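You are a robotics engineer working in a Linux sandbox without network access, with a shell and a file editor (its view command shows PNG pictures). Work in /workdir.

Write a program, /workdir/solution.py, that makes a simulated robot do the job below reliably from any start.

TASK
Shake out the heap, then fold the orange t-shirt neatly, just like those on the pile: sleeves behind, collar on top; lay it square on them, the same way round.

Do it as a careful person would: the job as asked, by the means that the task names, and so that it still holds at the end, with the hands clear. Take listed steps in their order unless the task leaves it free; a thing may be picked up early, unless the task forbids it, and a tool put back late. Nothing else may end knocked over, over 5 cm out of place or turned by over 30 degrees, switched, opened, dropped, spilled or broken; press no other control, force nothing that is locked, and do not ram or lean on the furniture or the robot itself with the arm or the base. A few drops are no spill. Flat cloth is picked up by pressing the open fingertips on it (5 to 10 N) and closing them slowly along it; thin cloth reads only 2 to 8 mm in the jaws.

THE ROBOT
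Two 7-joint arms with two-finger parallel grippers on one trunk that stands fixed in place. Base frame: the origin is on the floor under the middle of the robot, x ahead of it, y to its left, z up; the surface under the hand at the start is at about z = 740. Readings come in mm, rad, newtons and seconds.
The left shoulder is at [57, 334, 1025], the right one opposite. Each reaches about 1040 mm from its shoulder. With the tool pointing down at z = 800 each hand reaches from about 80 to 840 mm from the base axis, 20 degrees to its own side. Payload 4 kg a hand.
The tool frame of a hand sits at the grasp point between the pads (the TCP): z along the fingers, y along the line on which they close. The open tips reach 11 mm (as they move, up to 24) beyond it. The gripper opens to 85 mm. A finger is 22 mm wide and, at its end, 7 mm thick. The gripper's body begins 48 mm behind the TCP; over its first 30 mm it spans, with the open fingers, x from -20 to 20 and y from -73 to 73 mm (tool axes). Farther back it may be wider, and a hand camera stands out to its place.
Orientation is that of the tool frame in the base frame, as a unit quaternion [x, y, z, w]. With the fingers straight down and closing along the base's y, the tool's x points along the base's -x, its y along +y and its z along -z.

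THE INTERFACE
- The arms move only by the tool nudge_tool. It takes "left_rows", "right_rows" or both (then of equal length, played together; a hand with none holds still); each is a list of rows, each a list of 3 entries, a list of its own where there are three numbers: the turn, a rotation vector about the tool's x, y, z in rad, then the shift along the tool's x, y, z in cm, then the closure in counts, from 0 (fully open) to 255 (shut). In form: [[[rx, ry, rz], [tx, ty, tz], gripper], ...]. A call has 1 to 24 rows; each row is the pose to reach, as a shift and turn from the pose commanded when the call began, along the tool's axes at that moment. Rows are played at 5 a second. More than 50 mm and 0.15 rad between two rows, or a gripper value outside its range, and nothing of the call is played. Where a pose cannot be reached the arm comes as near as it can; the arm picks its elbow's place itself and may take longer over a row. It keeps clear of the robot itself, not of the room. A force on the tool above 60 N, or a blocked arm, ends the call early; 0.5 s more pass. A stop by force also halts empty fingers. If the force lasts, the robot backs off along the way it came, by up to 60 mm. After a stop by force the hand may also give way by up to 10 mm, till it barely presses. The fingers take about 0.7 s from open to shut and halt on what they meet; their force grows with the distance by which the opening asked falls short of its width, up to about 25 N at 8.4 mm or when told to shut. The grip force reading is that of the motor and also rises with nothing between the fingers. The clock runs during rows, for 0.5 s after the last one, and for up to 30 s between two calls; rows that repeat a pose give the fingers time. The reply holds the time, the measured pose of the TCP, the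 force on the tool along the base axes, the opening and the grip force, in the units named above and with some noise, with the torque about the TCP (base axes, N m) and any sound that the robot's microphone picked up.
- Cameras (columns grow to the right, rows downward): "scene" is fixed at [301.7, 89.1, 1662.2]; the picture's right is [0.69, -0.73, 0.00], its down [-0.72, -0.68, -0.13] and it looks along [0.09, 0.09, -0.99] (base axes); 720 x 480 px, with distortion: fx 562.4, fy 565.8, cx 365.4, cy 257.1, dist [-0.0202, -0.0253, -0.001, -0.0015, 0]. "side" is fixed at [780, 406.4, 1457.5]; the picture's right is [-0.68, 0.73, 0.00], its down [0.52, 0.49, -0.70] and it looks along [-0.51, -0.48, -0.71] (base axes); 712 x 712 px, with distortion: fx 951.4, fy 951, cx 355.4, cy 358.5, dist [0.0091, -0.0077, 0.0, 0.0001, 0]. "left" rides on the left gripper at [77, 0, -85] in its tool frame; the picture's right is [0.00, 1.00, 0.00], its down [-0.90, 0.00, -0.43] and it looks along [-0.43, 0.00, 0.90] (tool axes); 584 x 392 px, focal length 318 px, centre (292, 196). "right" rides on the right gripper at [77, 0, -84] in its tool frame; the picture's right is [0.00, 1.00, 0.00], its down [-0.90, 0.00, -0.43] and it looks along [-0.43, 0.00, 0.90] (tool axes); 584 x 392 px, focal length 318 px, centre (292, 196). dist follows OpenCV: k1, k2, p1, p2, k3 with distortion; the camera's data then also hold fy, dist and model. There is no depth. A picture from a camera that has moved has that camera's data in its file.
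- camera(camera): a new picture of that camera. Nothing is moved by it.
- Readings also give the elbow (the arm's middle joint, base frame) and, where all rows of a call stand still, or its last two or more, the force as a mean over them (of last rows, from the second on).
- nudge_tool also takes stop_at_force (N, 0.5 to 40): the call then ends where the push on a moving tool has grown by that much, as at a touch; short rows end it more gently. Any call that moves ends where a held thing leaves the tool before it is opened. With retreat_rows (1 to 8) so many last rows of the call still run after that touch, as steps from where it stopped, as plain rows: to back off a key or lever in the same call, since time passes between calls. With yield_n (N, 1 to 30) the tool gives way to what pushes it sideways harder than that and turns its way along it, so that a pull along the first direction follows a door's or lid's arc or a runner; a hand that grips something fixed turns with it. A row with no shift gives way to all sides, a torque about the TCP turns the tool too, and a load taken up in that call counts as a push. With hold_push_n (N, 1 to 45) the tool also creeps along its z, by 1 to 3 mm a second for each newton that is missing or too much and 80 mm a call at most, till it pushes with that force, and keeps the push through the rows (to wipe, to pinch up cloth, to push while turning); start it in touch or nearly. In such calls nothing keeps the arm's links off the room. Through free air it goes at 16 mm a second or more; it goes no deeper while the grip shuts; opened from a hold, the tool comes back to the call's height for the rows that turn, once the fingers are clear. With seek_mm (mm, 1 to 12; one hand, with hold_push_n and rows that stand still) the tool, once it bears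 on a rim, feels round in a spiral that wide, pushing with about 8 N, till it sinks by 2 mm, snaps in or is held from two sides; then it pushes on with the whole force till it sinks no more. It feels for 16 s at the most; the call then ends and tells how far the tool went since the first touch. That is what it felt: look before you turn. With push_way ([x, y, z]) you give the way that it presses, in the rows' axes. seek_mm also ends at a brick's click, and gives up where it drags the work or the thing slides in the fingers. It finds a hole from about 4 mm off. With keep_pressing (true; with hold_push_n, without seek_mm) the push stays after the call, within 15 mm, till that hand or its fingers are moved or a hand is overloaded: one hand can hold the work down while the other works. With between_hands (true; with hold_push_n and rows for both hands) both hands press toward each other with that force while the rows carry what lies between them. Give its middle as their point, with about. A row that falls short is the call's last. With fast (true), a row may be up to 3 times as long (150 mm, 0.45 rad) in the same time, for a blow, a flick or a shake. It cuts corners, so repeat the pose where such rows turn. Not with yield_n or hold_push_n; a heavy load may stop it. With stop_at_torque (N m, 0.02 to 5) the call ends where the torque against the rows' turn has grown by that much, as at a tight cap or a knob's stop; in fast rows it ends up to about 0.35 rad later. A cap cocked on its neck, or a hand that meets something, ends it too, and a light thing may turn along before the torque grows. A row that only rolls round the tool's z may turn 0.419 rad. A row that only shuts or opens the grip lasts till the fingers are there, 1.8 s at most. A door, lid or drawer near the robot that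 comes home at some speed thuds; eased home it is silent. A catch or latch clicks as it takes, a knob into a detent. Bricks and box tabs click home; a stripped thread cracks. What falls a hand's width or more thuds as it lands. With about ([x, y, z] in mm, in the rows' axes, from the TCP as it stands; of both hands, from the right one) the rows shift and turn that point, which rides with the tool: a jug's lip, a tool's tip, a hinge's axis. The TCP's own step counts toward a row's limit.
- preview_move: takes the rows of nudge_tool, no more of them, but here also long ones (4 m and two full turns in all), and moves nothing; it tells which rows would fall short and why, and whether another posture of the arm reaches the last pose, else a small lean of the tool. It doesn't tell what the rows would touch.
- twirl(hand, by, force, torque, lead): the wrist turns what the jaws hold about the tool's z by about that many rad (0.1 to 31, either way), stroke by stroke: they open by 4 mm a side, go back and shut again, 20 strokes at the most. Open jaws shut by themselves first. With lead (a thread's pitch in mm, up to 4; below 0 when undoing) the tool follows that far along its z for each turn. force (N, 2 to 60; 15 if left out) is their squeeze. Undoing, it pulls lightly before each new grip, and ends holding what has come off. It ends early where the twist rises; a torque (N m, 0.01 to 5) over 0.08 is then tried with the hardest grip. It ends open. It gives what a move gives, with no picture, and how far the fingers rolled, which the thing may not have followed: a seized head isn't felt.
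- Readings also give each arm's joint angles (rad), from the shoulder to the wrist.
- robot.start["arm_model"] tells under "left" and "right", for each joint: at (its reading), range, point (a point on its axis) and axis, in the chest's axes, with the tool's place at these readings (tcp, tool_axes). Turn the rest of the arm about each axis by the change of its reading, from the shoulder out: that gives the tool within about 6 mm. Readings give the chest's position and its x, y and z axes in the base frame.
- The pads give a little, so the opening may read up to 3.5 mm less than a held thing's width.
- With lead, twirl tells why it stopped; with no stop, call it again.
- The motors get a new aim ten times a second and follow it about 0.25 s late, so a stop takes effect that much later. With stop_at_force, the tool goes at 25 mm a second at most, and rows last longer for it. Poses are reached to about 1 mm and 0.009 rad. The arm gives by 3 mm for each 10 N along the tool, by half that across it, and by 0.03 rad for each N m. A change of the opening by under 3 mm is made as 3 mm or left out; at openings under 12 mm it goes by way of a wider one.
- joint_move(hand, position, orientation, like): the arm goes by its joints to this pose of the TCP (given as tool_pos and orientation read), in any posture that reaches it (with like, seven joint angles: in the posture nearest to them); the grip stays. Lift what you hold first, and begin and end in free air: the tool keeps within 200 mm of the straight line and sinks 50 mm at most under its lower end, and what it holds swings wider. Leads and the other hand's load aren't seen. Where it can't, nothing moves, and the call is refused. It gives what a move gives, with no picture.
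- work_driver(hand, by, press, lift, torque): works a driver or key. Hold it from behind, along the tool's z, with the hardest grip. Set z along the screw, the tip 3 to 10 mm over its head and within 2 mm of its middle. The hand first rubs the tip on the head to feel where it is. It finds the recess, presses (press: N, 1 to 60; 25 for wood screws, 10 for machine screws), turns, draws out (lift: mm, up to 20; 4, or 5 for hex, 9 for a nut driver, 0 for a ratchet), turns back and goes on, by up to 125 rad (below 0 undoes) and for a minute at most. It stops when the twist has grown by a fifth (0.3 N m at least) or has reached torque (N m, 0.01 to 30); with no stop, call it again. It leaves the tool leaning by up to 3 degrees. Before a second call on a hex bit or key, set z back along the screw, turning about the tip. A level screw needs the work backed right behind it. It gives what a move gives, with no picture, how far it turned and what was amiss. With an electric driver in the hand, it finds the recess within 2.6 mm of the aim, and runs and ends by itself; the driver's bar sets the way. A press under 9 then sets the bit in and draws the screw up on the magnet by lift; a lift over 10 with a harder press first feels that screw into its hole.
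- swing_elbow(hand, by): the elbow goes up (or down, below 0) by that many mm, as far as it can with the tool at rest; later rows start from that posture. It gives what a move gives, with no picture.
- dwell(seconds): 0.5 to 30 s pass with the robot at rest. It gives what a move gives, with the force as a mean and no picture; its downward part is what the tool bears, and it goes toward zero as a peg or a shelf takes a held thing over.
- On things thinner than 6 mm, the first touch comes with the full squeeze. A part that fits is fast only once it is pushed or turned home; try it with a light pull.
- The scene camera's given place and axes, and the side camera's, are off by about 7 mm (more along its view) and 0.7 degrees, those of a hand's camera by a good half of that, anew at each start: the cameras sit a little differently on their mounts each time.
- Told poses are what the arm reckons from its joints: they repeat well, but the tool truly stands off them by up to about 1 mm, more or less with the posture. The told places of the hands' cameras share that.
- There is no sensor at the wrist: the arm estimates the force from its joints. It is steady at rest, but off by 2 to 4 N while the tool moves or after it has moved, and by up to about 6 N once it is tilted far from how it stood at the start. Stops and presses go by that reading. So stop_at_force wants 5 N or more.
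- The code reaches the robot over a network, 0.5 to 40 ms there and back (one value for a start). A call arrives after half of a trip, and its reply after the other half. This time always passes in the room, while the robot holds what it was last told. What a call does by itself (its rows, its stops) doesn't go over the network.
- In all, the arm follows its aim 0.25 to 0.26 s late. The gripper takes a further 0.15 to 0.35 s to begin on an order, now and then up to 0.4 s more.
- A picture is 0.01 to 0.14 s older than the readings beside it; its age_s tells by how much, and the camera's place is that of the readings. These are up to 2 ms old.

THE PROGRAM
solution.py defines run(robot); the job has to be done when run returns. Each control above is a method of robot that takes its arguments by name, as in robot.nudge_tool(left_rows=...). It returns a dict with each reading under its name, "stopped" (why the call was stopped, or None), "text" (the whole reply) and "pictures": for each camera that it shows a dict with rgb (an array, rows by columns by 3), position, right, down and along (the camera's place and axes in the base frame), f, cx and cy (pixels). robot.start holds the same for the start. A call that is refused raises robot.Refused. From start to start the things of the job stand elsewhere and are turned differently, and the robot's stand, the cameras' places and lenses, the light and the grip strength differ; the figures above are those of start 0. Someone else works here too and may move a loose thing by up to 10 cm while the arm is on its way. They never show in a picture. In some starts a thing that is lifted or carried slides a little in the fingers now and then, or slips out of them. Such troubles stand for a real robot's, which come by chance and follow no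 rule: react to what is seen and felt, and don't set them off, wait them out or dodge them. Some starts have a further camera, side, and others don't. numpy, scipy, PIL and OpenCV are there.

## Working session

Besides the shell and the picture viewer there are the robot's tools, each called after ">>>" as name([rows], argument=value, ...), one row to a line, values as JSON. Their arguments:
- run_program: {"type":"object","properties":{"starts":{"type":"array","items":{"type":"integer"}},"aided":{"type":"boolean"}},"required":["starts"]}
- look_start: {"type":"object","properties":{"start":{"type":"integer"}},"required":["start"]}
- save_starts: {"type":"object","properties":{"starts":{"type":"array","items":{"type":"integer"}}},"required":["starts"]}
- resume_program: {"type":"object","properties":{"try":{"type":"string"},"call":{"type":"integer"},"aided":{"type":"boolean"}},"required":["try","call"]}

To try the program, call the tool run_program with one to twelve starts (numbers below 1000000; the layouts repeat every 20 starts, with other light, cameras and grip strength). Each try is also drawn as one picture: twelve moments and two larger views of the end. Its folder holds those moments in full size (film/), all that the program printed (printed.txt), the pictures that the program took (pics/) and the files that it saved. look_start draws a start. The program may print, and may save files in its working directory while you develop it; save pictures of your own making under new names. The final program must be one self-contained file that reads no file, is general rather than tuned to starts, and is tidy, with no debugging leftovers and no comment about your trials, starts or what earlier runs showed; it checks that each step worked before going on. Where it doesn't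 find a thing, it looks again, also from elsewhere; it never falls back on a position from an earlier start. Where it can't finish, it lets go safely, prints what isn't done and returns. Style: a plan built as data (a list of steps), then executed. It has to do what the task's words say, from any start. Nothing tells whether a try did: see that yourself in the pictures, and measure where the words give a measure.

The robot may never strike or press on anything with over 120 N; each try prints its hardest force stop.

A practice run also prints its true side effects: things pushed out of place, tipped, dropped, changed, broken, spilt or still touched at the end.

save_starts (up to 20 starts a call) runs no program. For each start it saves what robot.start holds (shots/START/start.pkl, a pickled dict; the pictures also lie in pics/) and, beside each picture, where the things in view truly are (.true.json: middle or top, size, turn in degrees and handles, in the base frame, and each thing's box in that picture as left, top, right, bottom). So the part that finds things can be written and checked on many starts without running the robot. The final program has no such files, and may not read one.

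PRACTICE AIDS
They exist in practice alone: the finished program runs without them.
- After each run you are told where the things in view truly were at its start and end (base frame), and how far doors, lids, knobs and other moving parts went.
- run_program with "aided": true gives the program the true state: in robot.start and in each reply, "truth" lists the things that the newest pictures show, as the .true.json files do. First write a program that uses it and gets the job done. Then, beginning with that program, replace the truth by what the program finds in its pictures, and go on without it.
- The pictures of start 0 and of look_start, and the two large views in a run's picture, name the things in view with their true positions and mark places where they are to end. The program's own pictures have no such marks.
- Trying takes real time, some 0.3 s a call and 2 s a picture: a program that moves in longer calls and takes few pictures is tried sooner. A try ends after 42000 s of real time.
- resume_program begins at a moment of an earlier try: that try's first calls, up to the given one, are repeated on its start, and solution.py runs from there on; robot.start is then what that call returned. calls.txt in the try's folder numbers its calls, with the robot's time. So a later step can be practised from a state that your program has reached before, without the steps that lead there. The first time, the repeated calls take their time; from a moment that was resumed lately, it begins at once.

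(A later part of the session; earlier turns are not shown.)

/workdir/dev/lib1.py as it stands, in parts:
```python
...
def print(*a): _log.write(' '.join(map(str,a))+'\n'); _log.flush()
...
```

View /workdir/view/a.png

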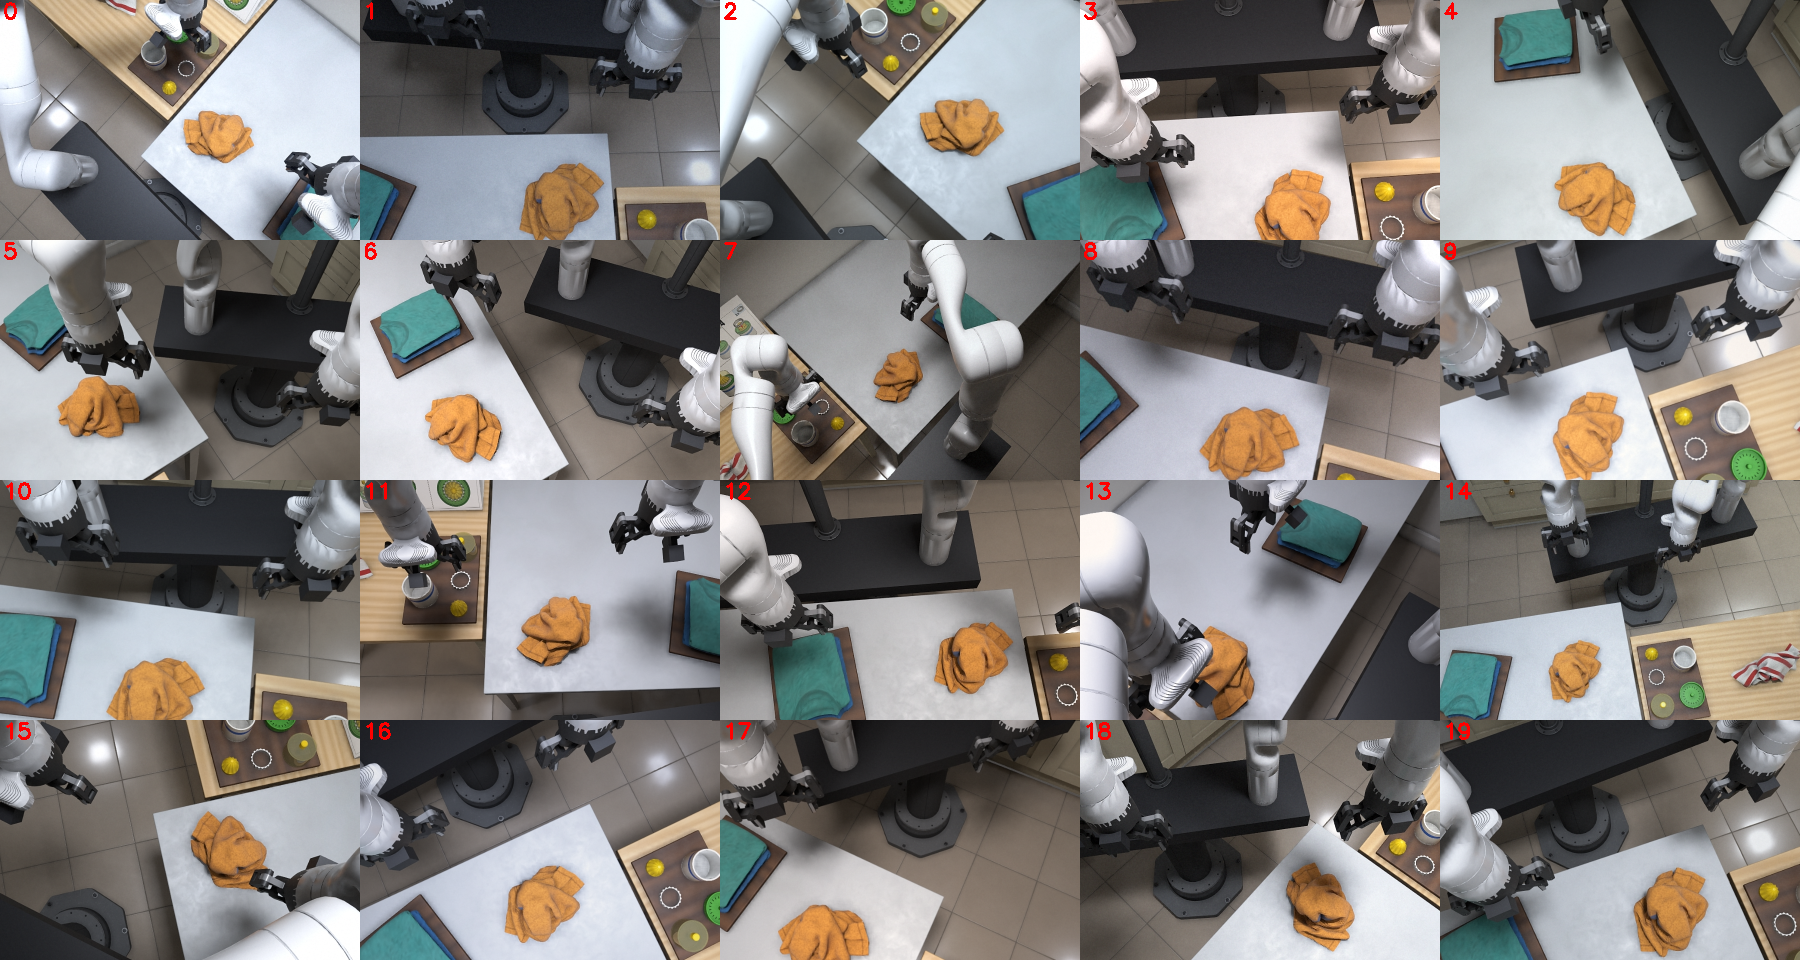

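```bash
cd /workdir; ls; ls dev runs shots/0 shots/0/pics; cat dev/lib1.py
```

```text
dev
pics
runs
shots
solution.py
start0
view
dev:
e1.py
e10.py
e11.py
e12.py
e13.py
e14.py
e15.py
e16.py
e17.py
e2.py
e3.py
e4.py
e5.py
e6.py
e7.py
e8.py
e9.py
kin.py
layouts.py
lib0.py
lib1.py
lib1b.py
show.py
top.py
util.py

runs:
002_start0
003_start0
003_start13
004_start0
004_start10
004_start11
004_start12
004_start13
004_start14
004_start19
004_start2
004_start3
004_start4
004_start7
004_start9
005_start0
006_start0
007_start0
008_start0
009_start0
010_start0
011_start0
012_start0
013_start0
014_start0
015_start0
016_start0
017_start0
018_start0

shots/0:
pics
start.pkl

shots/0/pics:
000_left.json
000_left.png
000_left.true.json
000_right.json
000_right.png
000_right.true.json
000_scene.json
000_scene.png
000_scene.true.json
000_side.json
000_side.png
000_side.true.json
import time, pickle
import numpy as np, cv2
from scipy.spatial.transform import Rotation as Rot
HANDS=('left','right')
_log=open('log.txt','w')
def print(*a): _log.write(' '.join(map(str,a))+'\n'); _log.flush()
SH={'left':np.array([57.,334,1025]),'right':np.array([57.,-334,1025])}
rad=np.radians; deg=np.degrees
def unit(v):
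    v=np.asarray(v,float); return v/np.linalg.norm(v)
def vec(a): return np.array([np.cos(a),np.sin(a)])
def ang(v): return float(np.arctan2(v[1],v[0]))
def wrap(a): return (a+np.pi)%(2*np.pi)-np.pi
def rot_of(q):
    return Rot.from_rotvec([q[5],-q[4],0]).as_matrix()@Rot.from_euler('z',q[3]).as_matrix()@np.diag([1.,-1,-1])
def reach_ok(h,p,lean,margin=30):
    t=np.hypot(*lean); z=np.r_[np.sinc(t/np.pi)*np.asarray(lean),-np.cos(t)]
    w=np.asarray(p[:3])-309.4*z-SH[h]; d=np.linalg.norm(w)
    if d>735-margin or d<260: return False
    a=np.arccos((314.3**2+d*d-420.8**2)/(2*314.3*d)); e=w/d; up=unit(np.array([0,0,1.])-e*e[2])
    return (e*np.cos(a)-up*np.sin(a))@z>np.cos(rad(108))
def auto_lean(h,p,along=None,least=0.0):
    if np.linalg.norm(np.asarray(p[:2])-SH[h][:2])<400 and p[2]<1000: return np.zeros(2)
    d=unit(np.asarray(p[:2])-SH[h][:2]) if along is None else along
    for t in np.arange(least,1.75,0.02):
        if reach_ok(h,p,d*t): return d*t
    return None
def bearing(h,p): return ang(np.asarray(p[:2])-SH[h][:2])
def near(a,ref): return ref+wrap(a-ref)
def ext(w):
    s=(w/2-5)/57.15; return 24.3-57.15*(1-np.sqrt(1-s*s))
def cnt(w): return int(round(np.clip(255*(1-w/85.),0,255)))
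class Bot:
    """q = x,y,z,yaw of camera side,lean x,lean y,width"""
    def __init__(s,robot,yaw0=None):
        s.r=robot; s.last=robot.start; s.q={}; s.t=time.time()
        for h in HANDS:
            p,R=s.pose(h); j7=s.last[h+'_joint angles'][6]
            s.q[h]=np.r_[s.read(h,bearing(h,p)+(-j7 if h=='left' else j7)),s.last[h+'_width'] if s.last[h+'_width']>14 else 0]
    def pose(s,h): return np.array(s.last[h+'_tool_pos'],float), Rot.from_quat(s.last[h+'_orientation']).as_matrix()
    def read(s,h,ref):
        p,R=s.pose(h); z=R[:,2]; t=np.arccos(np.clip(-z[2],-1,1)); lean=z[:2]/max(np.hypot(*z[:2]),1e-9)*t
        x=Rot.from_rotvec([-lean[1],lean[0],0]).apply(R[:,0])
        return np.r_[p,near(ang(x),ref),lean]
    def keep(s,rep):
        if 'left_tool_pos' in rep: s.last=rep
        return rep
    def at(s,h,p,yaw=None,w=None,lean=None,least=0.0):
        q=s.q[h].copy(); q[:3]=p
        if yaw is not None: q[3]=yaw
        if w is not None: q[6]=w
        if lean is None: lean=auto_lean(h,p,least=least)
        if lean is None: print('   unreachable',h,np.round(p)); lean=unit(np.asarray(p[:2])-SH[h][:2])*1.3
        q[4:6]=lean
        return q
    def rows(s,h,qs):
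        p0,R0=s.pose(h)
        return [[Rot.from_matrix(R0.T@rot_of(q)).as_rotvec().tolist(),(R0.T@(q[:3]-p0)/10).tolist(),cnt(q[6])] for q in qs]
    def play(s,paths,**kw):
        n=max(len(p) for p in paths.values())
        for i in range(0,n,24):
            part={h:(list(p)+[p[-1]]*(n-len(p)))[i:i+24] for h,p in paths.items()}
            rep=s.keep(s.r.nudge_tool(**{h+'_rows':s.rows(h,p) for h,p in part.items()},**kw))
            for h,p in part.items():
                s.q[h]=np.r_[s.read(h,p[-1][3]),p[-1][6]]
                e=np.linalg.norm(s.q[h][:3]-p[-1][:3])
                if e>6 or abs(s.q[h][3]-p[-1][3])>0.08: print('   short',h,round(e),np.round(s.q[h]-p[-1],2),s.last[h+'_joint angles'])
            if rep['stopped']:
                print('   stopped',rep['stopped']); break
        return rep
    def route(s,ways,step=44,turn=0.13,start=None):
        """ways: hand -> list of q (same length)"""
        prev={h:(start or s.q)[h] for h in ways}; out={h:[] for h in ways}
        for k in range(len(next(iter(ways.values())))):
            n=1
            for h in ways:
                d=ways[h][k]-prev[h]
                n=max(n,int(np.ceil(max(np.linalg.norm(d[:3])/step,np.hypot(abs(d[3])+0.3*np.hypot(*d[4:6]),np.hypot(*d[4:6]))/turn))))
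            for h in ways:
                out[h]+=[prev[h]+(ways[h][k]-prev[h])*j/n for j in range(1,n+1)]; prev[h]=ways[h][k]
        return out
    def go(s,step=44,fast=False,opts={},**ways):
        ways={h:(v if isinstance(v,list) else [v]) for h,v in ways.items()}
        if fast: return s.play(s.route(ways,step*3,0.39),fast=True,**opts)
        return s.play(s.route(ways,step),**opts)
    def cam(s,c):
        rep=s.r.camera(camera=c); s.keep(rep); return rep['pictures'][c],rep
    def show(s,tag=''):
        l=s.last; t=time.time(); d=t-s.t; s.t=t
        print(f'[{d:3.0f}]',tag,'t',l['time_s'],*[f"{h[0]} p{np.round(l[h+'_tool_pos']).astype(int)} F{l[h+'_ft_force']} w{l[h+'_width']} g{l[h+'_grasp_force']}" for h in HANDS])
    def pinch_pose(s,h,P,yaw,w,gap):
        """tips' lowest corner gap mm over the table; tilt about the closing axis"""
        P=np.r_[P[:2],760.]; d=vec(yaw)
        lean=auto_lean(h,P,along=d*np.sign(d@(P[:2]-SH[h][:2])))
        if lean is None: lean=d*0.8
        t=lean@d; e=ext(w)
        return np.r_[P[:2]-d*(e*np.sin(t)),740+gap+e*np.cos(t)+10*abs(np.sin(t)),yaw,lean,w]
    def pinch(s,w0=45,gap=0.0,z0=0,up=90,**pts):
        """pts: hand -> (P,yaw)"""
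        W=lambda h: w0[h] if isinstance(w0,dict) else w0
        pp=lambda h,w,g: s.pinch_pose(h,pts[h][0],pts[h][1],w,g+z0)
        s.go(fast=True,**{h:pp(h,W(h),up) for h in pts})
        paths=s.route({h:[pp(h,W(h),14)] for h in pts})
        for h in pts: paths[h]+=[pp(h,W(h),3),pp(h,W(h),gap)]
        s.play(paths); s.show('pressed')
        s.play({h:[pp(h,0,gap+1.5),pp(h,0,gap+1.8),pp(h,0,gap+2.1)] for h in pts}); s.show('pinched')
    def release(s,w=40,up=80,**back):
        ways={}
        for h,d in back.items():
            q=s.q[h].copy(); q[6]=w; d=np.r_[d,0,0,0,0,0]
            ways[h]=[q+np.r_[0,0,1,0,0,0,0],q+np.r_[0,0,2,0,0,0,0],q+np.r_[0,0,3,0,0,0,0],q+d*0.5+np.r_[0,0,25,0,0,0,0],q+d+np.r_[0,0,up,0,0,0,0]]
        s.go(**ways); s.show('let go')
    def look(s,h,P,z=1130,yaw=None):
        b=bearing(h,P) if yaw is None else yaw
        p=np.r_[np.asarray(P[:2])+vec(b)*25,z]
        for back in range(0,400,20):
            pp=p-np.r_[vec(b)*back,0]; t=0.44+np.arctan2(back,z+110-740)
            if reach_ok(h,pp,vec(b)*t): break
        s.go(fast=True,**{h:np.r_[pp,b,vec(b)*t,85]})
        return snap(s,h)
def shirt(rep):
    t=rep.get('truth')
    if isinstance(t,dict): t=t.get('things',t)
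    for k in t or []:
        if 'orange' in k['name']: return k
def snap(b,*cams):
    k=None
    for c in cams:
        p,rep=b.cam(c); k=shirt(rep) or k
    if k: print('   truth',np.array(k['own_corners'],int).tolist(),'neck',k['neck'],'open',k['lies_open'],'top',k['top_z'])
    return k
TAB={0:(3,247,205),2:(7,428,290),3:(-1,356,257),4:(0,298,358),7:(-1,216,-195),9:(3,342,-242),10:(-6,380,121),11:(-5,281,245),12:(0,224,524),13:(0,296,148),14:(-6,370,-253),19:(-4,459,250)}
HEAP={0:(448,87),2:(651,142),3:(605,123),4:(501,236),7:(392,-386),9:(525,-381),10:(572,-113),11:(407,59),12:(395,395),13:(469,25),14:(570,-464),19:(614,86)}
def which(k): return min(HEAP,key=lambda i:np.hypot(*(np.array(HEAP[i])-k['centre'][:2])))
def table(i):
    a,x,y=TAB[i]; v=vec(rad(a)); u=np.array([v[1],-v[0]])
    return lambda U,V,z=None: (np.array([x,y])+u*U+v*V) if z is None else np.r_[np.array([x,y])+u*U+v*V,z]
def park(b,h,w=85):
    sg=1 if h=='left' else -1
    return np.r_[380,sg*420,1120,0,0,0,w]
```

```bash
cd /workdir; cat dev/lib1b.py; cat dev/util.py; cat dev/show.py; cat dev/top.py
```

```text
def fold(b,pts,w0=36,lift=0.85,end=8,n=8,sweep=25,look=()):
    """pts: hand -> (P,Q,yaw); P pinch middle, Q where the tips go"""
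    b.pinch(w0=w0,**{h:(P,yaw) for h,(P,Q,yaw) in pts.items()})
    snap(b,*look)
    ways={h:[] for h in pts}
    for h,(P,Q,yaw) in pts.items():
        r=np.linalg.norm(Q-P)/2
        for t in np.linspace(0,1,n+1)[1:]:
            f=(1-np.cos(np.pi*t))/2
            f=0.5*f+0.5*t
            ways[h].append(b.pinch_pose(h,P+(Q-P)*f,yaw,0,2+end*t+lift*r*np.sin(np.pi*t)))
    b.go(**ways); b.show('folded'); snap(b,*look)
    b.release(w=30,up=90,**{h:unit(Q-P)*sweep*2 for h,(P,Q,yaw) in pts.items()})
def fold1(b,h,P,Q,yaw,w0=30,lift=0.75,end=12,tilt=0.5,n=10,sweep=30,look=(),mid=()):
    b.pinch(w0=w0,**{h:(P,yaw)}); snap(b,*look)
    r=np.linalg.norm(Q-P)/2; d=unit(Q-P); ways=[]
    for t in np.linspace(0,1,n+1)[1:]:
        f=0.25*(1-np.cos(np.pi*t))+0.5*t
        lean=-d*tilt*t
        tip=np.r_[P+(Q-P)*f,742+end*t+lift*r*np.sin(np.pi*t)]
        q=np.r_[tip,yaw,lean,0]; q[:3]-=rot_of(q)[:,2]*24.3
        ways.append(q)
    if mid:
        b.go(**{h:ways[:7]}); snap(b,*mid); ways=ways[7:]
    b.go(**{h:ways}); b.show('folded'); snap(b,*look)
    b.release(w=22,up=70,**{h:d*sweep*2})
def tipq(tip,yaw,lean=(0,0),w=0):
    q=np.r_[tip,yaw,lean,w]; q[:3]-=rot_of(q)[:,2]*ext(w); return q
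def ik(h,q,swivel=0.5):
    sg=1 if h=='left' else -1; R=rot_of(q); S=np.array([60.,sg*330,1025]); W=q[:3]-309.4*R[:,2]
    d=np.linalg.norm(W-S); e=(W-S)/d
    up=unit(np.array([0,0,1.])-e*e[2]); out=np.cross(up,e)*sg
    c=np.clip((420.8**2+d*d-314.3**2)/(2*420.8*d),-1,1)
    e1=e*c+np.sqrt(1-c*c)*(up*np.cos(swivel)+out*np.sin(swivel)); E=S+420.8*e1
    a1=ang(e1); q2=np.arccos(e1[2]); R2=Rot.from_euler('ZY',[a1,q2]).as_matrix()
    f=R2.T@unit(W-E); a3=ang(f); q4=np.arccos(f[2]); R4=R2@Rot.from_euler('ZY',[a3,q4]).as_matrix()
    a5,q6,a7=Rot.from_matrix(R4.T@R@np.diag([-1.,-1,1])).as_euler('ZYZ')
    return np.array([-sg*a1,q2,sg*a3,q4,sg*a5,q6,sg*a7]),E,W
def jump(b,h,q,swivel=0.5):
    j,E,W=ik(h,q,swivel)
    b.keep(b.r.joint_move(hand=h,position=q[:3].tolist(),orientation=Rot.from_matrix(rot_of(q)).as_quat().tolist(),like=j.tolist()))
    b.q[h]=np.r_[b.read(h,q[3]),b.q[h][6]]
    print('   jump',h,j.round(2),b.last[h+'_joint angles'],E.round(),b.last[h+'_elbow'],b.last['time_s'])
def pinch2(b,pts,w0=40,gap=0.0,z=740):
    """pts: hand -> (P,yaw,lean)"""
    def pp(h,w,g):
        P,yaw,lean=pts[h]; return tipq(np.r_[P,z+g+10*np.sin(np.hypot(*lean))],yaw,lean,w)
    for h in pts: jump(b,h,pp(h,w0,110))
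    paths=b.route({h:[pp(h,w0,30)] for h in pts})
    for h in pts: paths[h]+=[pp(h,w0,30),pp(h,w0,14),pp(h,w0,3),pp(h,w0,gap)]
    b.play(paths); b.show('pressed')
    b.play({h:[pp(h,0,gap+1.5),pp(h,0,gap+1.8),pp(h,0,gap+2.1)] for h in pts}); b.show('pinched')
def frame(k):
    H=np.array(k['own_corners'][0][:2]); N=np.array(k['neck'][:2]); al=ang(N-H)-np.arctan2(158,418)
    a=vec(al); s=vec(al+np.pi/2); O=H+158*s
    return (lambda A,B: O+a*A+s*B),al
def grab(b,h,P,d,yaw,w0=30,gap=0.0):
    """inner finger stays at P, the outer one sweeps in along d"""
    C=P-d*w0/2; pp=lambda P,w,g: b.pinch_pose(h,P,yaw,w,g)
    b.go(fast=True,**{h:pp(C,w0,70)})
    paths=b.route({h:[pp(C,w0,14)]}); paths[h]+=[pp(C,w0,3),pp(C,w0,gap)]
    b.play(paths); b.show('pressed')
    b.play({h:[pp(P-d*w0*0.25,0,gap+1),pp(P-d*2,0,gap+1.8),pp(P-d*2,0,gap+2.1)]}); b.show('pinched')
def over(b,h,P,Q,yaw,lift=0.85,end=8,n=8,sweep=40,look=()):
    r=np.linalg.norm(Q-P)/2; ways=[]
    for t in np.linspace(0,1,n+1)[1:]:
        f=0.25*(1-np.cos(np.pi*t))+0.5*t
        ways.append(b.pinch_pose(h,P+(Q-P)*f,yaw,0,2+end*t+lift*r*np.sin(np.pi*t)))
    b.go(**{h:ways}); b.show('over'); snap(b,*look)
    b.release(w=26,up=80,**{h:unit(Q-P)*sweep})
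import numpy as np, cv2, pickle, json, glob
def project(pic, P):
    P=np.asarray(P,float)
    d=P-np.asarray(pic['position'],float)
    x=d@np.asarray(pic['right']); y=d@np.asarray(pic['down']); z=d@np.asarray(pic['along'])
    zz=np.where(z>1,z,np.nan)
    x=x/zz; y=y/zz
    if 'dist' in pic:
        k1,k2,p1,p2,k3=pic['dist']
        r2=x*x+y*y
        r2=np.where(r2<1.2,r2,np.nan)
        g=1+k1*r2+k2*r2**2+k3*r2**3
        x,y=x*g+2*p1*x*y+p2*(r2+2*x*x), y*g+p1*(r2+2*y*y)+2*p2*x*y
    return np.stack([pic['f']*x+pic['cx'], pic.get('fy',pic['f'])*y+pic['cy']],-1)
def topview(pic,x0,x1,y0,y1,z=740,res=2.0):
    xs=np.arange(x1,x0,-res); ys=np.arange(y1,y0,-res)
    X,Y=np.meshgrid(xs,ys,indexing='ij')
    uv=project(pic,np.stack([X,Y,np.full_like(X,z)],-1))
    uv=np.nan_to_num(uv,nan=-10).astype(np.float32)
    return cv2.remap(pic['rgb'],uv[...,0],uv[...,1],cv2.INTER_LINEAR)
def loadpic(path):
    path=path[:-4] if path.endswith('.png') else path
    p=json.load(open(path+'.json'))
    p['rgb']=cv2.imread(path+'.png')[:,:,::-1].copy()
    return p
def save(path,rgb): cv2.imwrite(path,np.ascontiguousarray(rgb[:,:,::-1]))
def tile(ims,cols,size=None):
    if size: ims=[cv2.resize(i,size,interpolation=cv2.INTER_AREA) for i in ims]
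    ims=list(ims)
    while len(ims)%cols: ims.append(np.zeros_like(ims[0]))
    return np.vstack([np.hstack(ims[r:r+cols]) for r in range(0,len(ims),cols)])
import sys; sys.path.insert(0,'/workdir/dev')
from util import *
import os
d=sys.argv[1] if os.path.isdir(sys.argv[1]) else sorted(glob.glob('/workdir/runs/*'),key=os.path.getmtime)[-1]
cols=int(sys.argv[2]) if len(sys.argv)>2 else 4
pat=sys.argv[3].split(',') if len(sys.argv)>3 else ['']
fs=[f for f in sorted(glob.glob(d+'/pics/*.png')) if '000_' not in f and any(p in os.path.basename(f) for p in pat)]
W=min(1800//cols,720); H=W*3//4; ims=[]
for f in fs:
    im=cv2.imread(f)[:,:,::-1]; s=min(W/im.shape[1],H/im.shape[0]); im=cv2.resize(im,None,fx=s,fy=s,interpolation=cv2.INTER_AREA if s<1 else cv2.INTER_CUBIC)
    o=np.zeros((H,W,3),np.uint8); o[:min(H,im.shape[0]),:min(W,im.shape[1])]=im[:H,:W]
    cv2.putText(o,os.path.basename(f)[:-4],(3,16),0,0.55,(255,0,0),2); ims.append(o)
if ims: save('/workdir/view/a.png',tile(ims,cols))
print(d)
if os.path.exists(d+'/log.txt') and len(sys.argv)<5: print(open(d+'/log.txt').read())
import sys; sys.path.insert(0,'/workdir/dev')
from util import *
def gridtop(f,x0,x1,y0,y1,z=743,res=0.8,grid=50):
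    t=np.ascontiguousarray(topview(loadpic(f),x0,x1,y0,y1,z,res))
    if grid:
        o=t.copy()
        for x in range(int(np.ceil(x0/grid))*grid,int(x1),grid): r=int((x1-x)/res); cv2.line(o,(0,r),(t.shape[1],r),(0,0,255),1); cv2.putText(t,str(x),(0,r),0,0.4,(255,0,0),1)
        for y in range(int(np.ceil(y0/grid))*grid,int(y1),grid): c=int((y1-y)/res); cv2.line(o,(c,0),(c,t.shape[0]),(0,0,255),1); cv2.putText(t,str(y),(c,10),0,0.4,(255,0,0),1)
        t=cv2.addWeighted(t,0.75,o,0.25,0)
    return t
if __name__=='__main__':
    a=sys.argv; box=[float(v) for v in a[1].split(',')]
    save('/workdir/view/a.png',np.hstack([gridtop(f,*box) for f in a[2:]]))
```

```bash
cd /workdir; for e in e4 e5 e6 e10 e11 e15; do echo "#### $e"; cat dev/$e.py; done
```

```text
#### e4
def run(robot):
    b=Bot(robot); k=shirt(robot.start); T=table(which(k))
    c=np.array(k['centre'][:2]); A=np.array(k['own_corners'][2][:2]); B=np.array(k['own_corners'][3][:2])
    b.go(fast=True,left=park(b,'left'),right=park(b,'right'))
    b.look('right',c,z=1000)
    b.go(fast=True,right=b.at('right',np.r_[B-[0,80],1000]))
    B=B+unit(B-c)*8
    b.pinch(w0=40,left=(A,rad(-60)),right=(B,rad(20)))
    yl,yr=rad(-87),rad(93)
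    L=lambda u,v,z,y=yl: b.at('left',T(u,v,z),y); R=lambda u,v,z,y=yr: b.at('right',T(u,v,z),y)
    b.go(left=[b.at('left',np.r_[A,900]),L(35,130,1170)],right=[b.at('right',np.r_[B,900]),R(415,130,1170)]); b.show('lifted'); snap(b,'side','left','right')
    dx=np.r_[T(0,1)-T(0,0),0,0,0,0,0]*45; dz=np.r_[0,0,-25,0,0,0,0]
    b.play({h:[b.q[h]+dx,b.q[h]+dx,b.q[h]-dx+dz,b.q[h]-dx+dz]*2+[b.q[h]]*2 for h in HANDS},fast=True); b.show('shaken'); snap(b,'side','scene')
    P=[(10,1100),(90,1000),(200,890),(330,800),(380,782)]
    b.go(left=[L(30,v,z) for v,z in P],right=[R(420,v,z) for v,z in P]); b.show('laid'); snap(b,'side')
    b.release(left=[0,20],right=[0,-20])
    b.go(fast=True,left=park(b,'left'))
    b.look('right',T(220,230),yaw=rad(3)); snap(b,'side','scene'); b.show('end')
#### e5
def run(robot):
    b=Bot(robot); T=table(0); k=snap(b,'right')
    H0,H1=[np.array(p[:2]) for p in k['own_corners'][:2]]
    e=unit(H0-H1); n=np.array([-e[1],e[0]]); a=ang(e)
    b.go(fast=True,right=b.at('right',np.r_[H0,1000],a+np.pi))
    b.pinch(w0=40,left=(H1+e*12+n*10,a),right=(H0-e*12+n*10,a+np.pi))
    half=(np.linalg.norm(H0-H1)-24)/2-3; u0=215
    yl,yr=rad(-87),rad(93)
    L=lambda v,z: b.at('left',T(u0-half,v,z),yl); R=lambda v,z: b.at('right',T(u0+half,v,z),yr)
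    P=[(170,860),(280,1050),(330,1230)]
    b.go(left=[L(*p) for p in P],right=[R(*p) for p in P]); b.show('lifted'); snap(b,'side')
    dx=np.r_[T(0,1)-T(0,0),0,0,0,0,0]*45; dz=np.r_[0,0,-25,0,0,0,0]
    b.play({h:[b.q[h]+dx,b.q[h]+dx,b.q[h]-dx+dz,b.q[h]-dx+dz]*2+[b.q[h]]*2 for h in HANDS},fast=True); b.show('shaken'); snap(b,'side')
    b.go(left=L(470,1200),right=R(470,1200)); b.show('out'); snap(b,'side')
    P=[(440,1140),(330,1010),(200,890),(80,800),(30,778)]
    b.go(left=[L(*p) for p in P],right=[R(*p) for p in P]); b.show('laid')
    b.release(left=[-20,0],right=[-20,0])
    b.go(fast=True,left=park(b,'left'))
    b.look('right',T(220,200),yaw=rad(3),z=1150); snap(b,'side'); b.show('end')
#### e6
def fold(b,pts,w0=36,lift=0.85,end=8,n=8,sweep=25,look=()):
    """pts: hand -> (P,Q,yaw); P pinch middle, Q where the tips go"""
    b.pinch(w0=w0,**{h:(P,yaw) for h,(P,Q,yaw) in pts.items()})
    snap(b,*look)
    ways={h:[] for h in pts}
    for h,(P,Q,yaw) in pts.items():
        r=np.linalg.norm(Q-P)/2
        for t in np.linspace(0,1,n+1)[1:]:
            f=(1-np.cos(np.pi*t))/2
            f=0.5*f+0.5*t
            ways[h].append(b.pinch_pose(h,P+(Q-P)*f,yaw,0,2+end*t+lift*r*np.sin(np.pi*t)))
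    b.go(**ways); b.show('folded'); snap(b,*look)
    b.release(w=30,up=90,**{h:unit(Q-P)*sweep*2 for h,(P,Q,yaw) in pts.items()})
def run(robot):
    b=Bot(robot); T=table(0)
    O=np.array([270.,-14]); al=rad(2.9); a=vec(al); s=vec(al+np.pi/2)
    S=lambda A,B: O+a*A+s*B
    f=92
    # left side: right hand at the hem, left hand at the sleeve
    b.go(fast=True,left=b.at('left',np.r_[S(330,200),950],al),right=b.at('right',np.r_[S(20,50),950],al))
    fold(b,{'left':(S(330,168),S(330,2*f-150+4),al),'right':(S(20,148),S(20,2*f-130+4),al)},look=('side','left','right'))
    b.go(fast=True,left=park(b,'left'))
    b.look('right',T(220,220),yaw=rad(3),z=1100); snap(b,'side')
    b.go(fast=True,left=b.at('left',np.r_[S(20,-50),950],al),right=b.at('right',np.r_[S(330,-200),950],al))
    fold(b,{'right':(S(335,-180),S(335,-(2*f-162+4)),al),'left':(S(20,-148),S(20,-(2*f-130+4)),al)},look=('side',))
    b.go(fast=True,left=park(b,'left'))
    b.look('right',T(220,220),yaw=rad(3),z=1100); snap(b,'side'); b.show('end')
#### e10
def run(robot):
    b=Bot(robot); T=table(0); k=snap(b,'right')
    N=np.array(k['neck'][:2]); a=np.array([1.,0]); s=np.array([0,1.])
    b.go(fast=True,right=b.at('right',np.r_[520,-200,1050]))
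    pts={'left':(N-a*16+s*62,rad(90),-s*0.3),'right':(N-a*20-s*62,rad(-90),s*0.3)}
    pinch2(b,pts,w0=40); snap(b,'side','left','right')
    D=N[0]-16-272; ways={h:[] for h in pts}
    for h,(P,yaw,lean) in pts.items():
        for t in np.linspace(0,1,11)[1:]:
            f=0.25*(1-np.cos(np.pi*t))+0.5*t
            ways[h].append(tipq(np.r_[P-a*D*f,745+14*t+0.8*D/2*np.sin(np.pi*t)],yaw,lean+a*0.5*t))
    b.go(**{h:w[:6] for h,w in ways.items()}); snap(b,'side')
    b.go(**{h:w[6:] for h,w in ways.items()}); b.show('folded'); snap(b,'side')
    b.release(w=22,up=70,left=-a*40,right=-a*40)
    b.go(fast=True,left=park(b,'left'))
    b.look('right',T(220,150),yaw=rad(3),z=1050); snap(b,'side'); b.show('half')
#### e11
def run(robot):
    b=Bot(robot); T=table(0); h='right'
    C=np.array([372.,0]); y0=rad(90); w=85
    b.go(fast=True,right=tipq(np.r_[C,830],y0,w=w))
    b.go(right=[tipq(np.r_[C,z],y0,w=w) for z in (790,760,750,744)]); b.show('pressed'); snap(b,'side')
    D=np.array([520.,-10])
    b.go(right=tipq(np.r_[(C+D)/2,744],y0-rad(85),w=w)); b.show('half'); snap(b,'side')
    b.go(right=tipq(np.r_[D,744],y0-rad(170),w=w)); b.show('turned'); snap(b,'side')
    b.go(right=tipq(np.r_[D,830],y0-rad(170),w=w))
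    b.look('right',D,yaw=rad(3),z=1050); snap(b,'side'); b.show('end')
#### e15
def run(robot):
    b=Bot(robot); T=table(0); h='right'
    y0=rad(10); a=vec(y0); PC=np.array([465.,-317]); D=PC+a*290; far=PC+a*114
    F=D-a*108; y=y0-np.pi/2
    jump(b,'left',np.r_[560,110,900,rad(-90),0,-1.4,85],0.3)
    jump(b,'right',tipq(np.r_[F,900],y,w=44),0.4)
    b.pinch(w0=50,gap=1.0,right=(F+a*12,y)); snap(b,'left')
    for seg in (((-40,40),(-20,80),(10,115)),((50,145),(80,158)),((110,162),(140,158)),((170,140),(195,112)),((210,85),(214,68))):
        b.go(right=[tipq(np.r_[far-a*x,740+z],y) for x,z in seg]); snap(b,'left')
    b.show('on')
    b.release(w=30,right=-a*20); snap(b,'left')
    b.look('right',PC,yaw=y0,z=1100); snap(b,'side'); b.show('end')
```

View /workdir/start0/pics/000_scene.png

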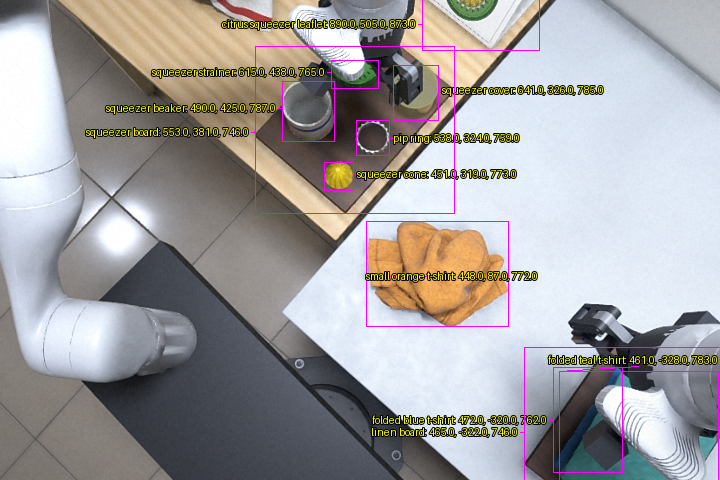

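View /workdir/start0/pics/000_side.png

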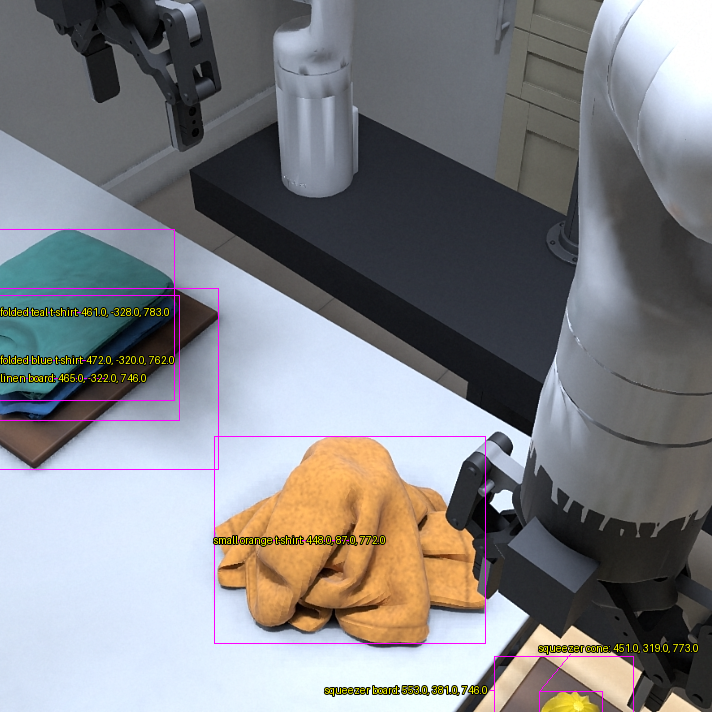

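```bash
cd /workdir; cat dev/layouts.py; cat shots/0/pics/000_scene.true.json | head -c 3000; echo; python -c "
import pickle
s=pickle.load(open('shots/5/start.pkl','rb'))
print(s.keys()); print({k:{kk:(vv if kk!='rgb' else vv.shape) for kk,vv in v.items()} for k,v in s['pictures'].items()})
"; ls runs/004_start12/pics
```

```text
import sys; sys.path.insert(0,'/workdir/dev')
from util import *
def things(i):
    T={}
    for f in glob.glob(f'/workdir/shots/{i}/pics/*.true.json'):
        for t in json.load(open(f))['things']: T[t['name']]=t
    return T
if __name__=='__main__':
  for i in range(20):
    T=things(i)
    sb=T.get('squeezer board'); lf=T.get('citrus squeezer leaflet')
    if not sb: print(i,'none',list(T)); continue
    a=np.radians(sb['yaw']); u=np.array([np.cos(a),np.sin(a)]); v=np.array([-u[1],u[0]])
    o=np.array(sb['centre'][:2])+u*160-v*315
    f=lambda p: np.round([(np.array(p[:2])-o)@u,(np.array(p[:2])-o)@v]).astype(int)
    s=T['small orange t-shirt']; pl=T.get('folded teal t-shirt')
    d=np.array(s['own_corners'][3])-s['own_corners'][2]
    print(i,'yaw',sb['yaw']+90,'corner',o.round(),'L',f([57,334]),'R',f([57,-334]),'heap',f(s['centre']),round(np.degrees(np.arctan2(d[:2]@v,d[:2]@u))),'pile',(f(pl['centre']),pl['yaw']-sb['yaw']) if pl else None,'leaf',f(lf['centre']) if lf else None)
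{"time_s": 0.0, "things": [{"name": "small orange t-shirt", "centre": [448.0, 87.0, 772.0], "corners": [[353.0, 140.0, 742.0], [510.0, -18.0, 743.0], [544.0, 28.0, 744.0], [411.0, 209.0, 748.0]], "top_z": 851.0, "own_corners": [[527.0, 85.0, 741.0], [454.0, 83.0, 741.0], [408.0, 190.0, 741.0], [496.0, 6.0, 741.0]], "lies_open": 0.2, "neck": [366.0, 118.0, 745.0], "box": [366, 221, 508, 326]}, {"name": "squeezer cover", "centre": [641.0, 326.0, 785.0], "size": [79.0, 79.0, 66.0], "yaw": -87.0, "tilt": 0, "foot_top_z": [752.0, 818.0], "box": [393, 65, 438, 120]}, {"name": "pip ring", "centre": [538.0, 324.0, 759.0], "size": [58.0, 58.0, 14.0], "yaw": -87.0, "tilt": 0, "foot_top_z": [752.0, 766.0], "box": [356, 120, 389, 155]}, {"name": "squeezer cone", "centre": [451.0, 319.0, 773.0], "size": [47.0, 47.0, 42.0], "yaw": -87.0, "tilt": 0, "foot_top_z": [752.0, 794.0], "box": [324, 162, 353, 190]}, {"name": "squeezer beaker", "centre": [490.0, 425.0, 787.0], "size": [80.0, 80.0, 70.0], "yaw": -87.0, "tilt": 0, "foot_top_z": [752.0, 822.0], "box": [282, 81, 334, 141]}, {"name": "squeezer board", "centre": [553.0, 381.0, 746.0], "size": [210.0, 290.0, 12.0], "yaw": -87.0, "tilt": 0, "foot_top_z": [740.0, 752.0], "box": [255, 46, 454, 213]}, {"name": "squeezer strainer", "centre": [615.0, 438.0, 765.0], "size": [88.0, 88.0, 27.0], "yaw": -87.0, "tilt": 0, "foot_top_z": [752.0, 779.0], "box": [331, 60, 378, 88]}, {"name": "folded teal t-shirt", "centre": [461.0, -328.0, 783.0], "size": [189.0, 229.0, 21.0], "yaw": -82.0, "tilt": 0, "foot_top_z": [773.0, 794.0], "box": [559, 371, 718, 517]}, {"name": "folded blue t-shirt", "centre": [472.0, -320.0, 762.0], "size": [189.0, 229.0, 21.0], "yaw": -85.0, "tilt": 0, "foot_top_z": [750.0, 774.0], "box": [553, 367, 622, 472]}, {"name": "linen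 board", "centre": [465.0, -322.0, 746.0], "size": [230.0, 260.0, 12.0], "yaw": -84.0, "tilt": 0, "foot_top_z": [740.0, 752.0], "box": [524, 347, 726, 517]}, {"name": "citrus squeezer leaflet", "centre": [890.0, 505.0, 873.0], "size": [420.0, 193.0, 265.0], "yaw": -87.0, "tilt": 0, "foot_top_z": [740.0, 1005.0], "box": [422, -5, 539, 50]}]}
dict_keys(['stopped', 'text', 'time_s', 'left_tool_pos', 'left_orientation', 'left_ft_force', 'left_torque', 'left_width', 'left_grasp_force', 'left_joint angles', 'left_elbow', 'right_tool_pos', 'right_orientation', 'right_ft_force', 'right_torque', 'right_width', 'right_grasp_force', 'right_joint angles', 'right_elbow', 'chest position', 'chest axes', 'pictures', 'arm_model'])
{'scene': {'position': array([ 695.4, -290.5, 1640.2]), 'right': array([-0.1274,  0.9918,  0.    ]), 'down': array([ 0.8793,  0.113 , -0.4627]), 'along': array([-0.4589, -0.059 , -0.8865]), 'f': 664.7, 'cx': 365.4, 'cy': 257.1, 'fy': 668.7, 'dist': array([-0.0202, -0.0253, -0.001 , -0.0015,  0.    ]), 'model': 'radial', 'age_s': 0.04, 'rgb': (480, 720, 3)}, 'right': {'position': array([ 350.4, -459.2, 1174.8]), 'right': array([-2.e-04,  1.e+00, -4.e-04]), 'down': array([9.016e-01, 4.000e-04, 4.327e-01]), 'along': array([ 4.327e-01, -3.000e-04, -9.016e-01]), 'f': 317.7, 'cx': 292.0, 'cy': 196.0, 'age_s': 0.043, 'rgb': (392, 584, 3)}, 'left': {'position': array([ 375.5,  -84.2, 1137.4]), 'right': array([-6.e-04,  1.e+00,  9.e-04]), 'down': array([9.021e-01, 2.000e-04, 4.316e-01]), 'along': array([ 0.4316,  0.001 , -0.9021]), 'f': 317.7, 'cx': 292.0, 'cy': 196.0, 'age_s': 0.027, 'rgb': (392, 584, 3)}, 'side': {'position': array([  96.2, -889.8, 1322.8]), 'right': array([ 0.8437, -0.5367,  0.    ]), 'down': array([-0.3078, -0.4839, -0.8192]), 'along': array([ 0.4397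,  0.6912, -0.5736]), 'f': 875.3, 'cx': 355.4, 'cy': 358.5, 'fy': 875.0, 'dist': array([ 0.0091, -0.0077,  0.    ,  0.0001,  0.    ]), 'model': 'radial', 'age_s': 0.044, 'rgb': (712, 712, 3)}}
000_left.json
000_left.png
000_right.json
000_right.png
000_scene.json
000_scene.png
000_side.json
000_side.png
012_side.json
012_side.png
013_scene.json
013_scene.png
014_right.json
014_right.png
018_side.json
018_side.png
019_scene.json
019_scene.png
```

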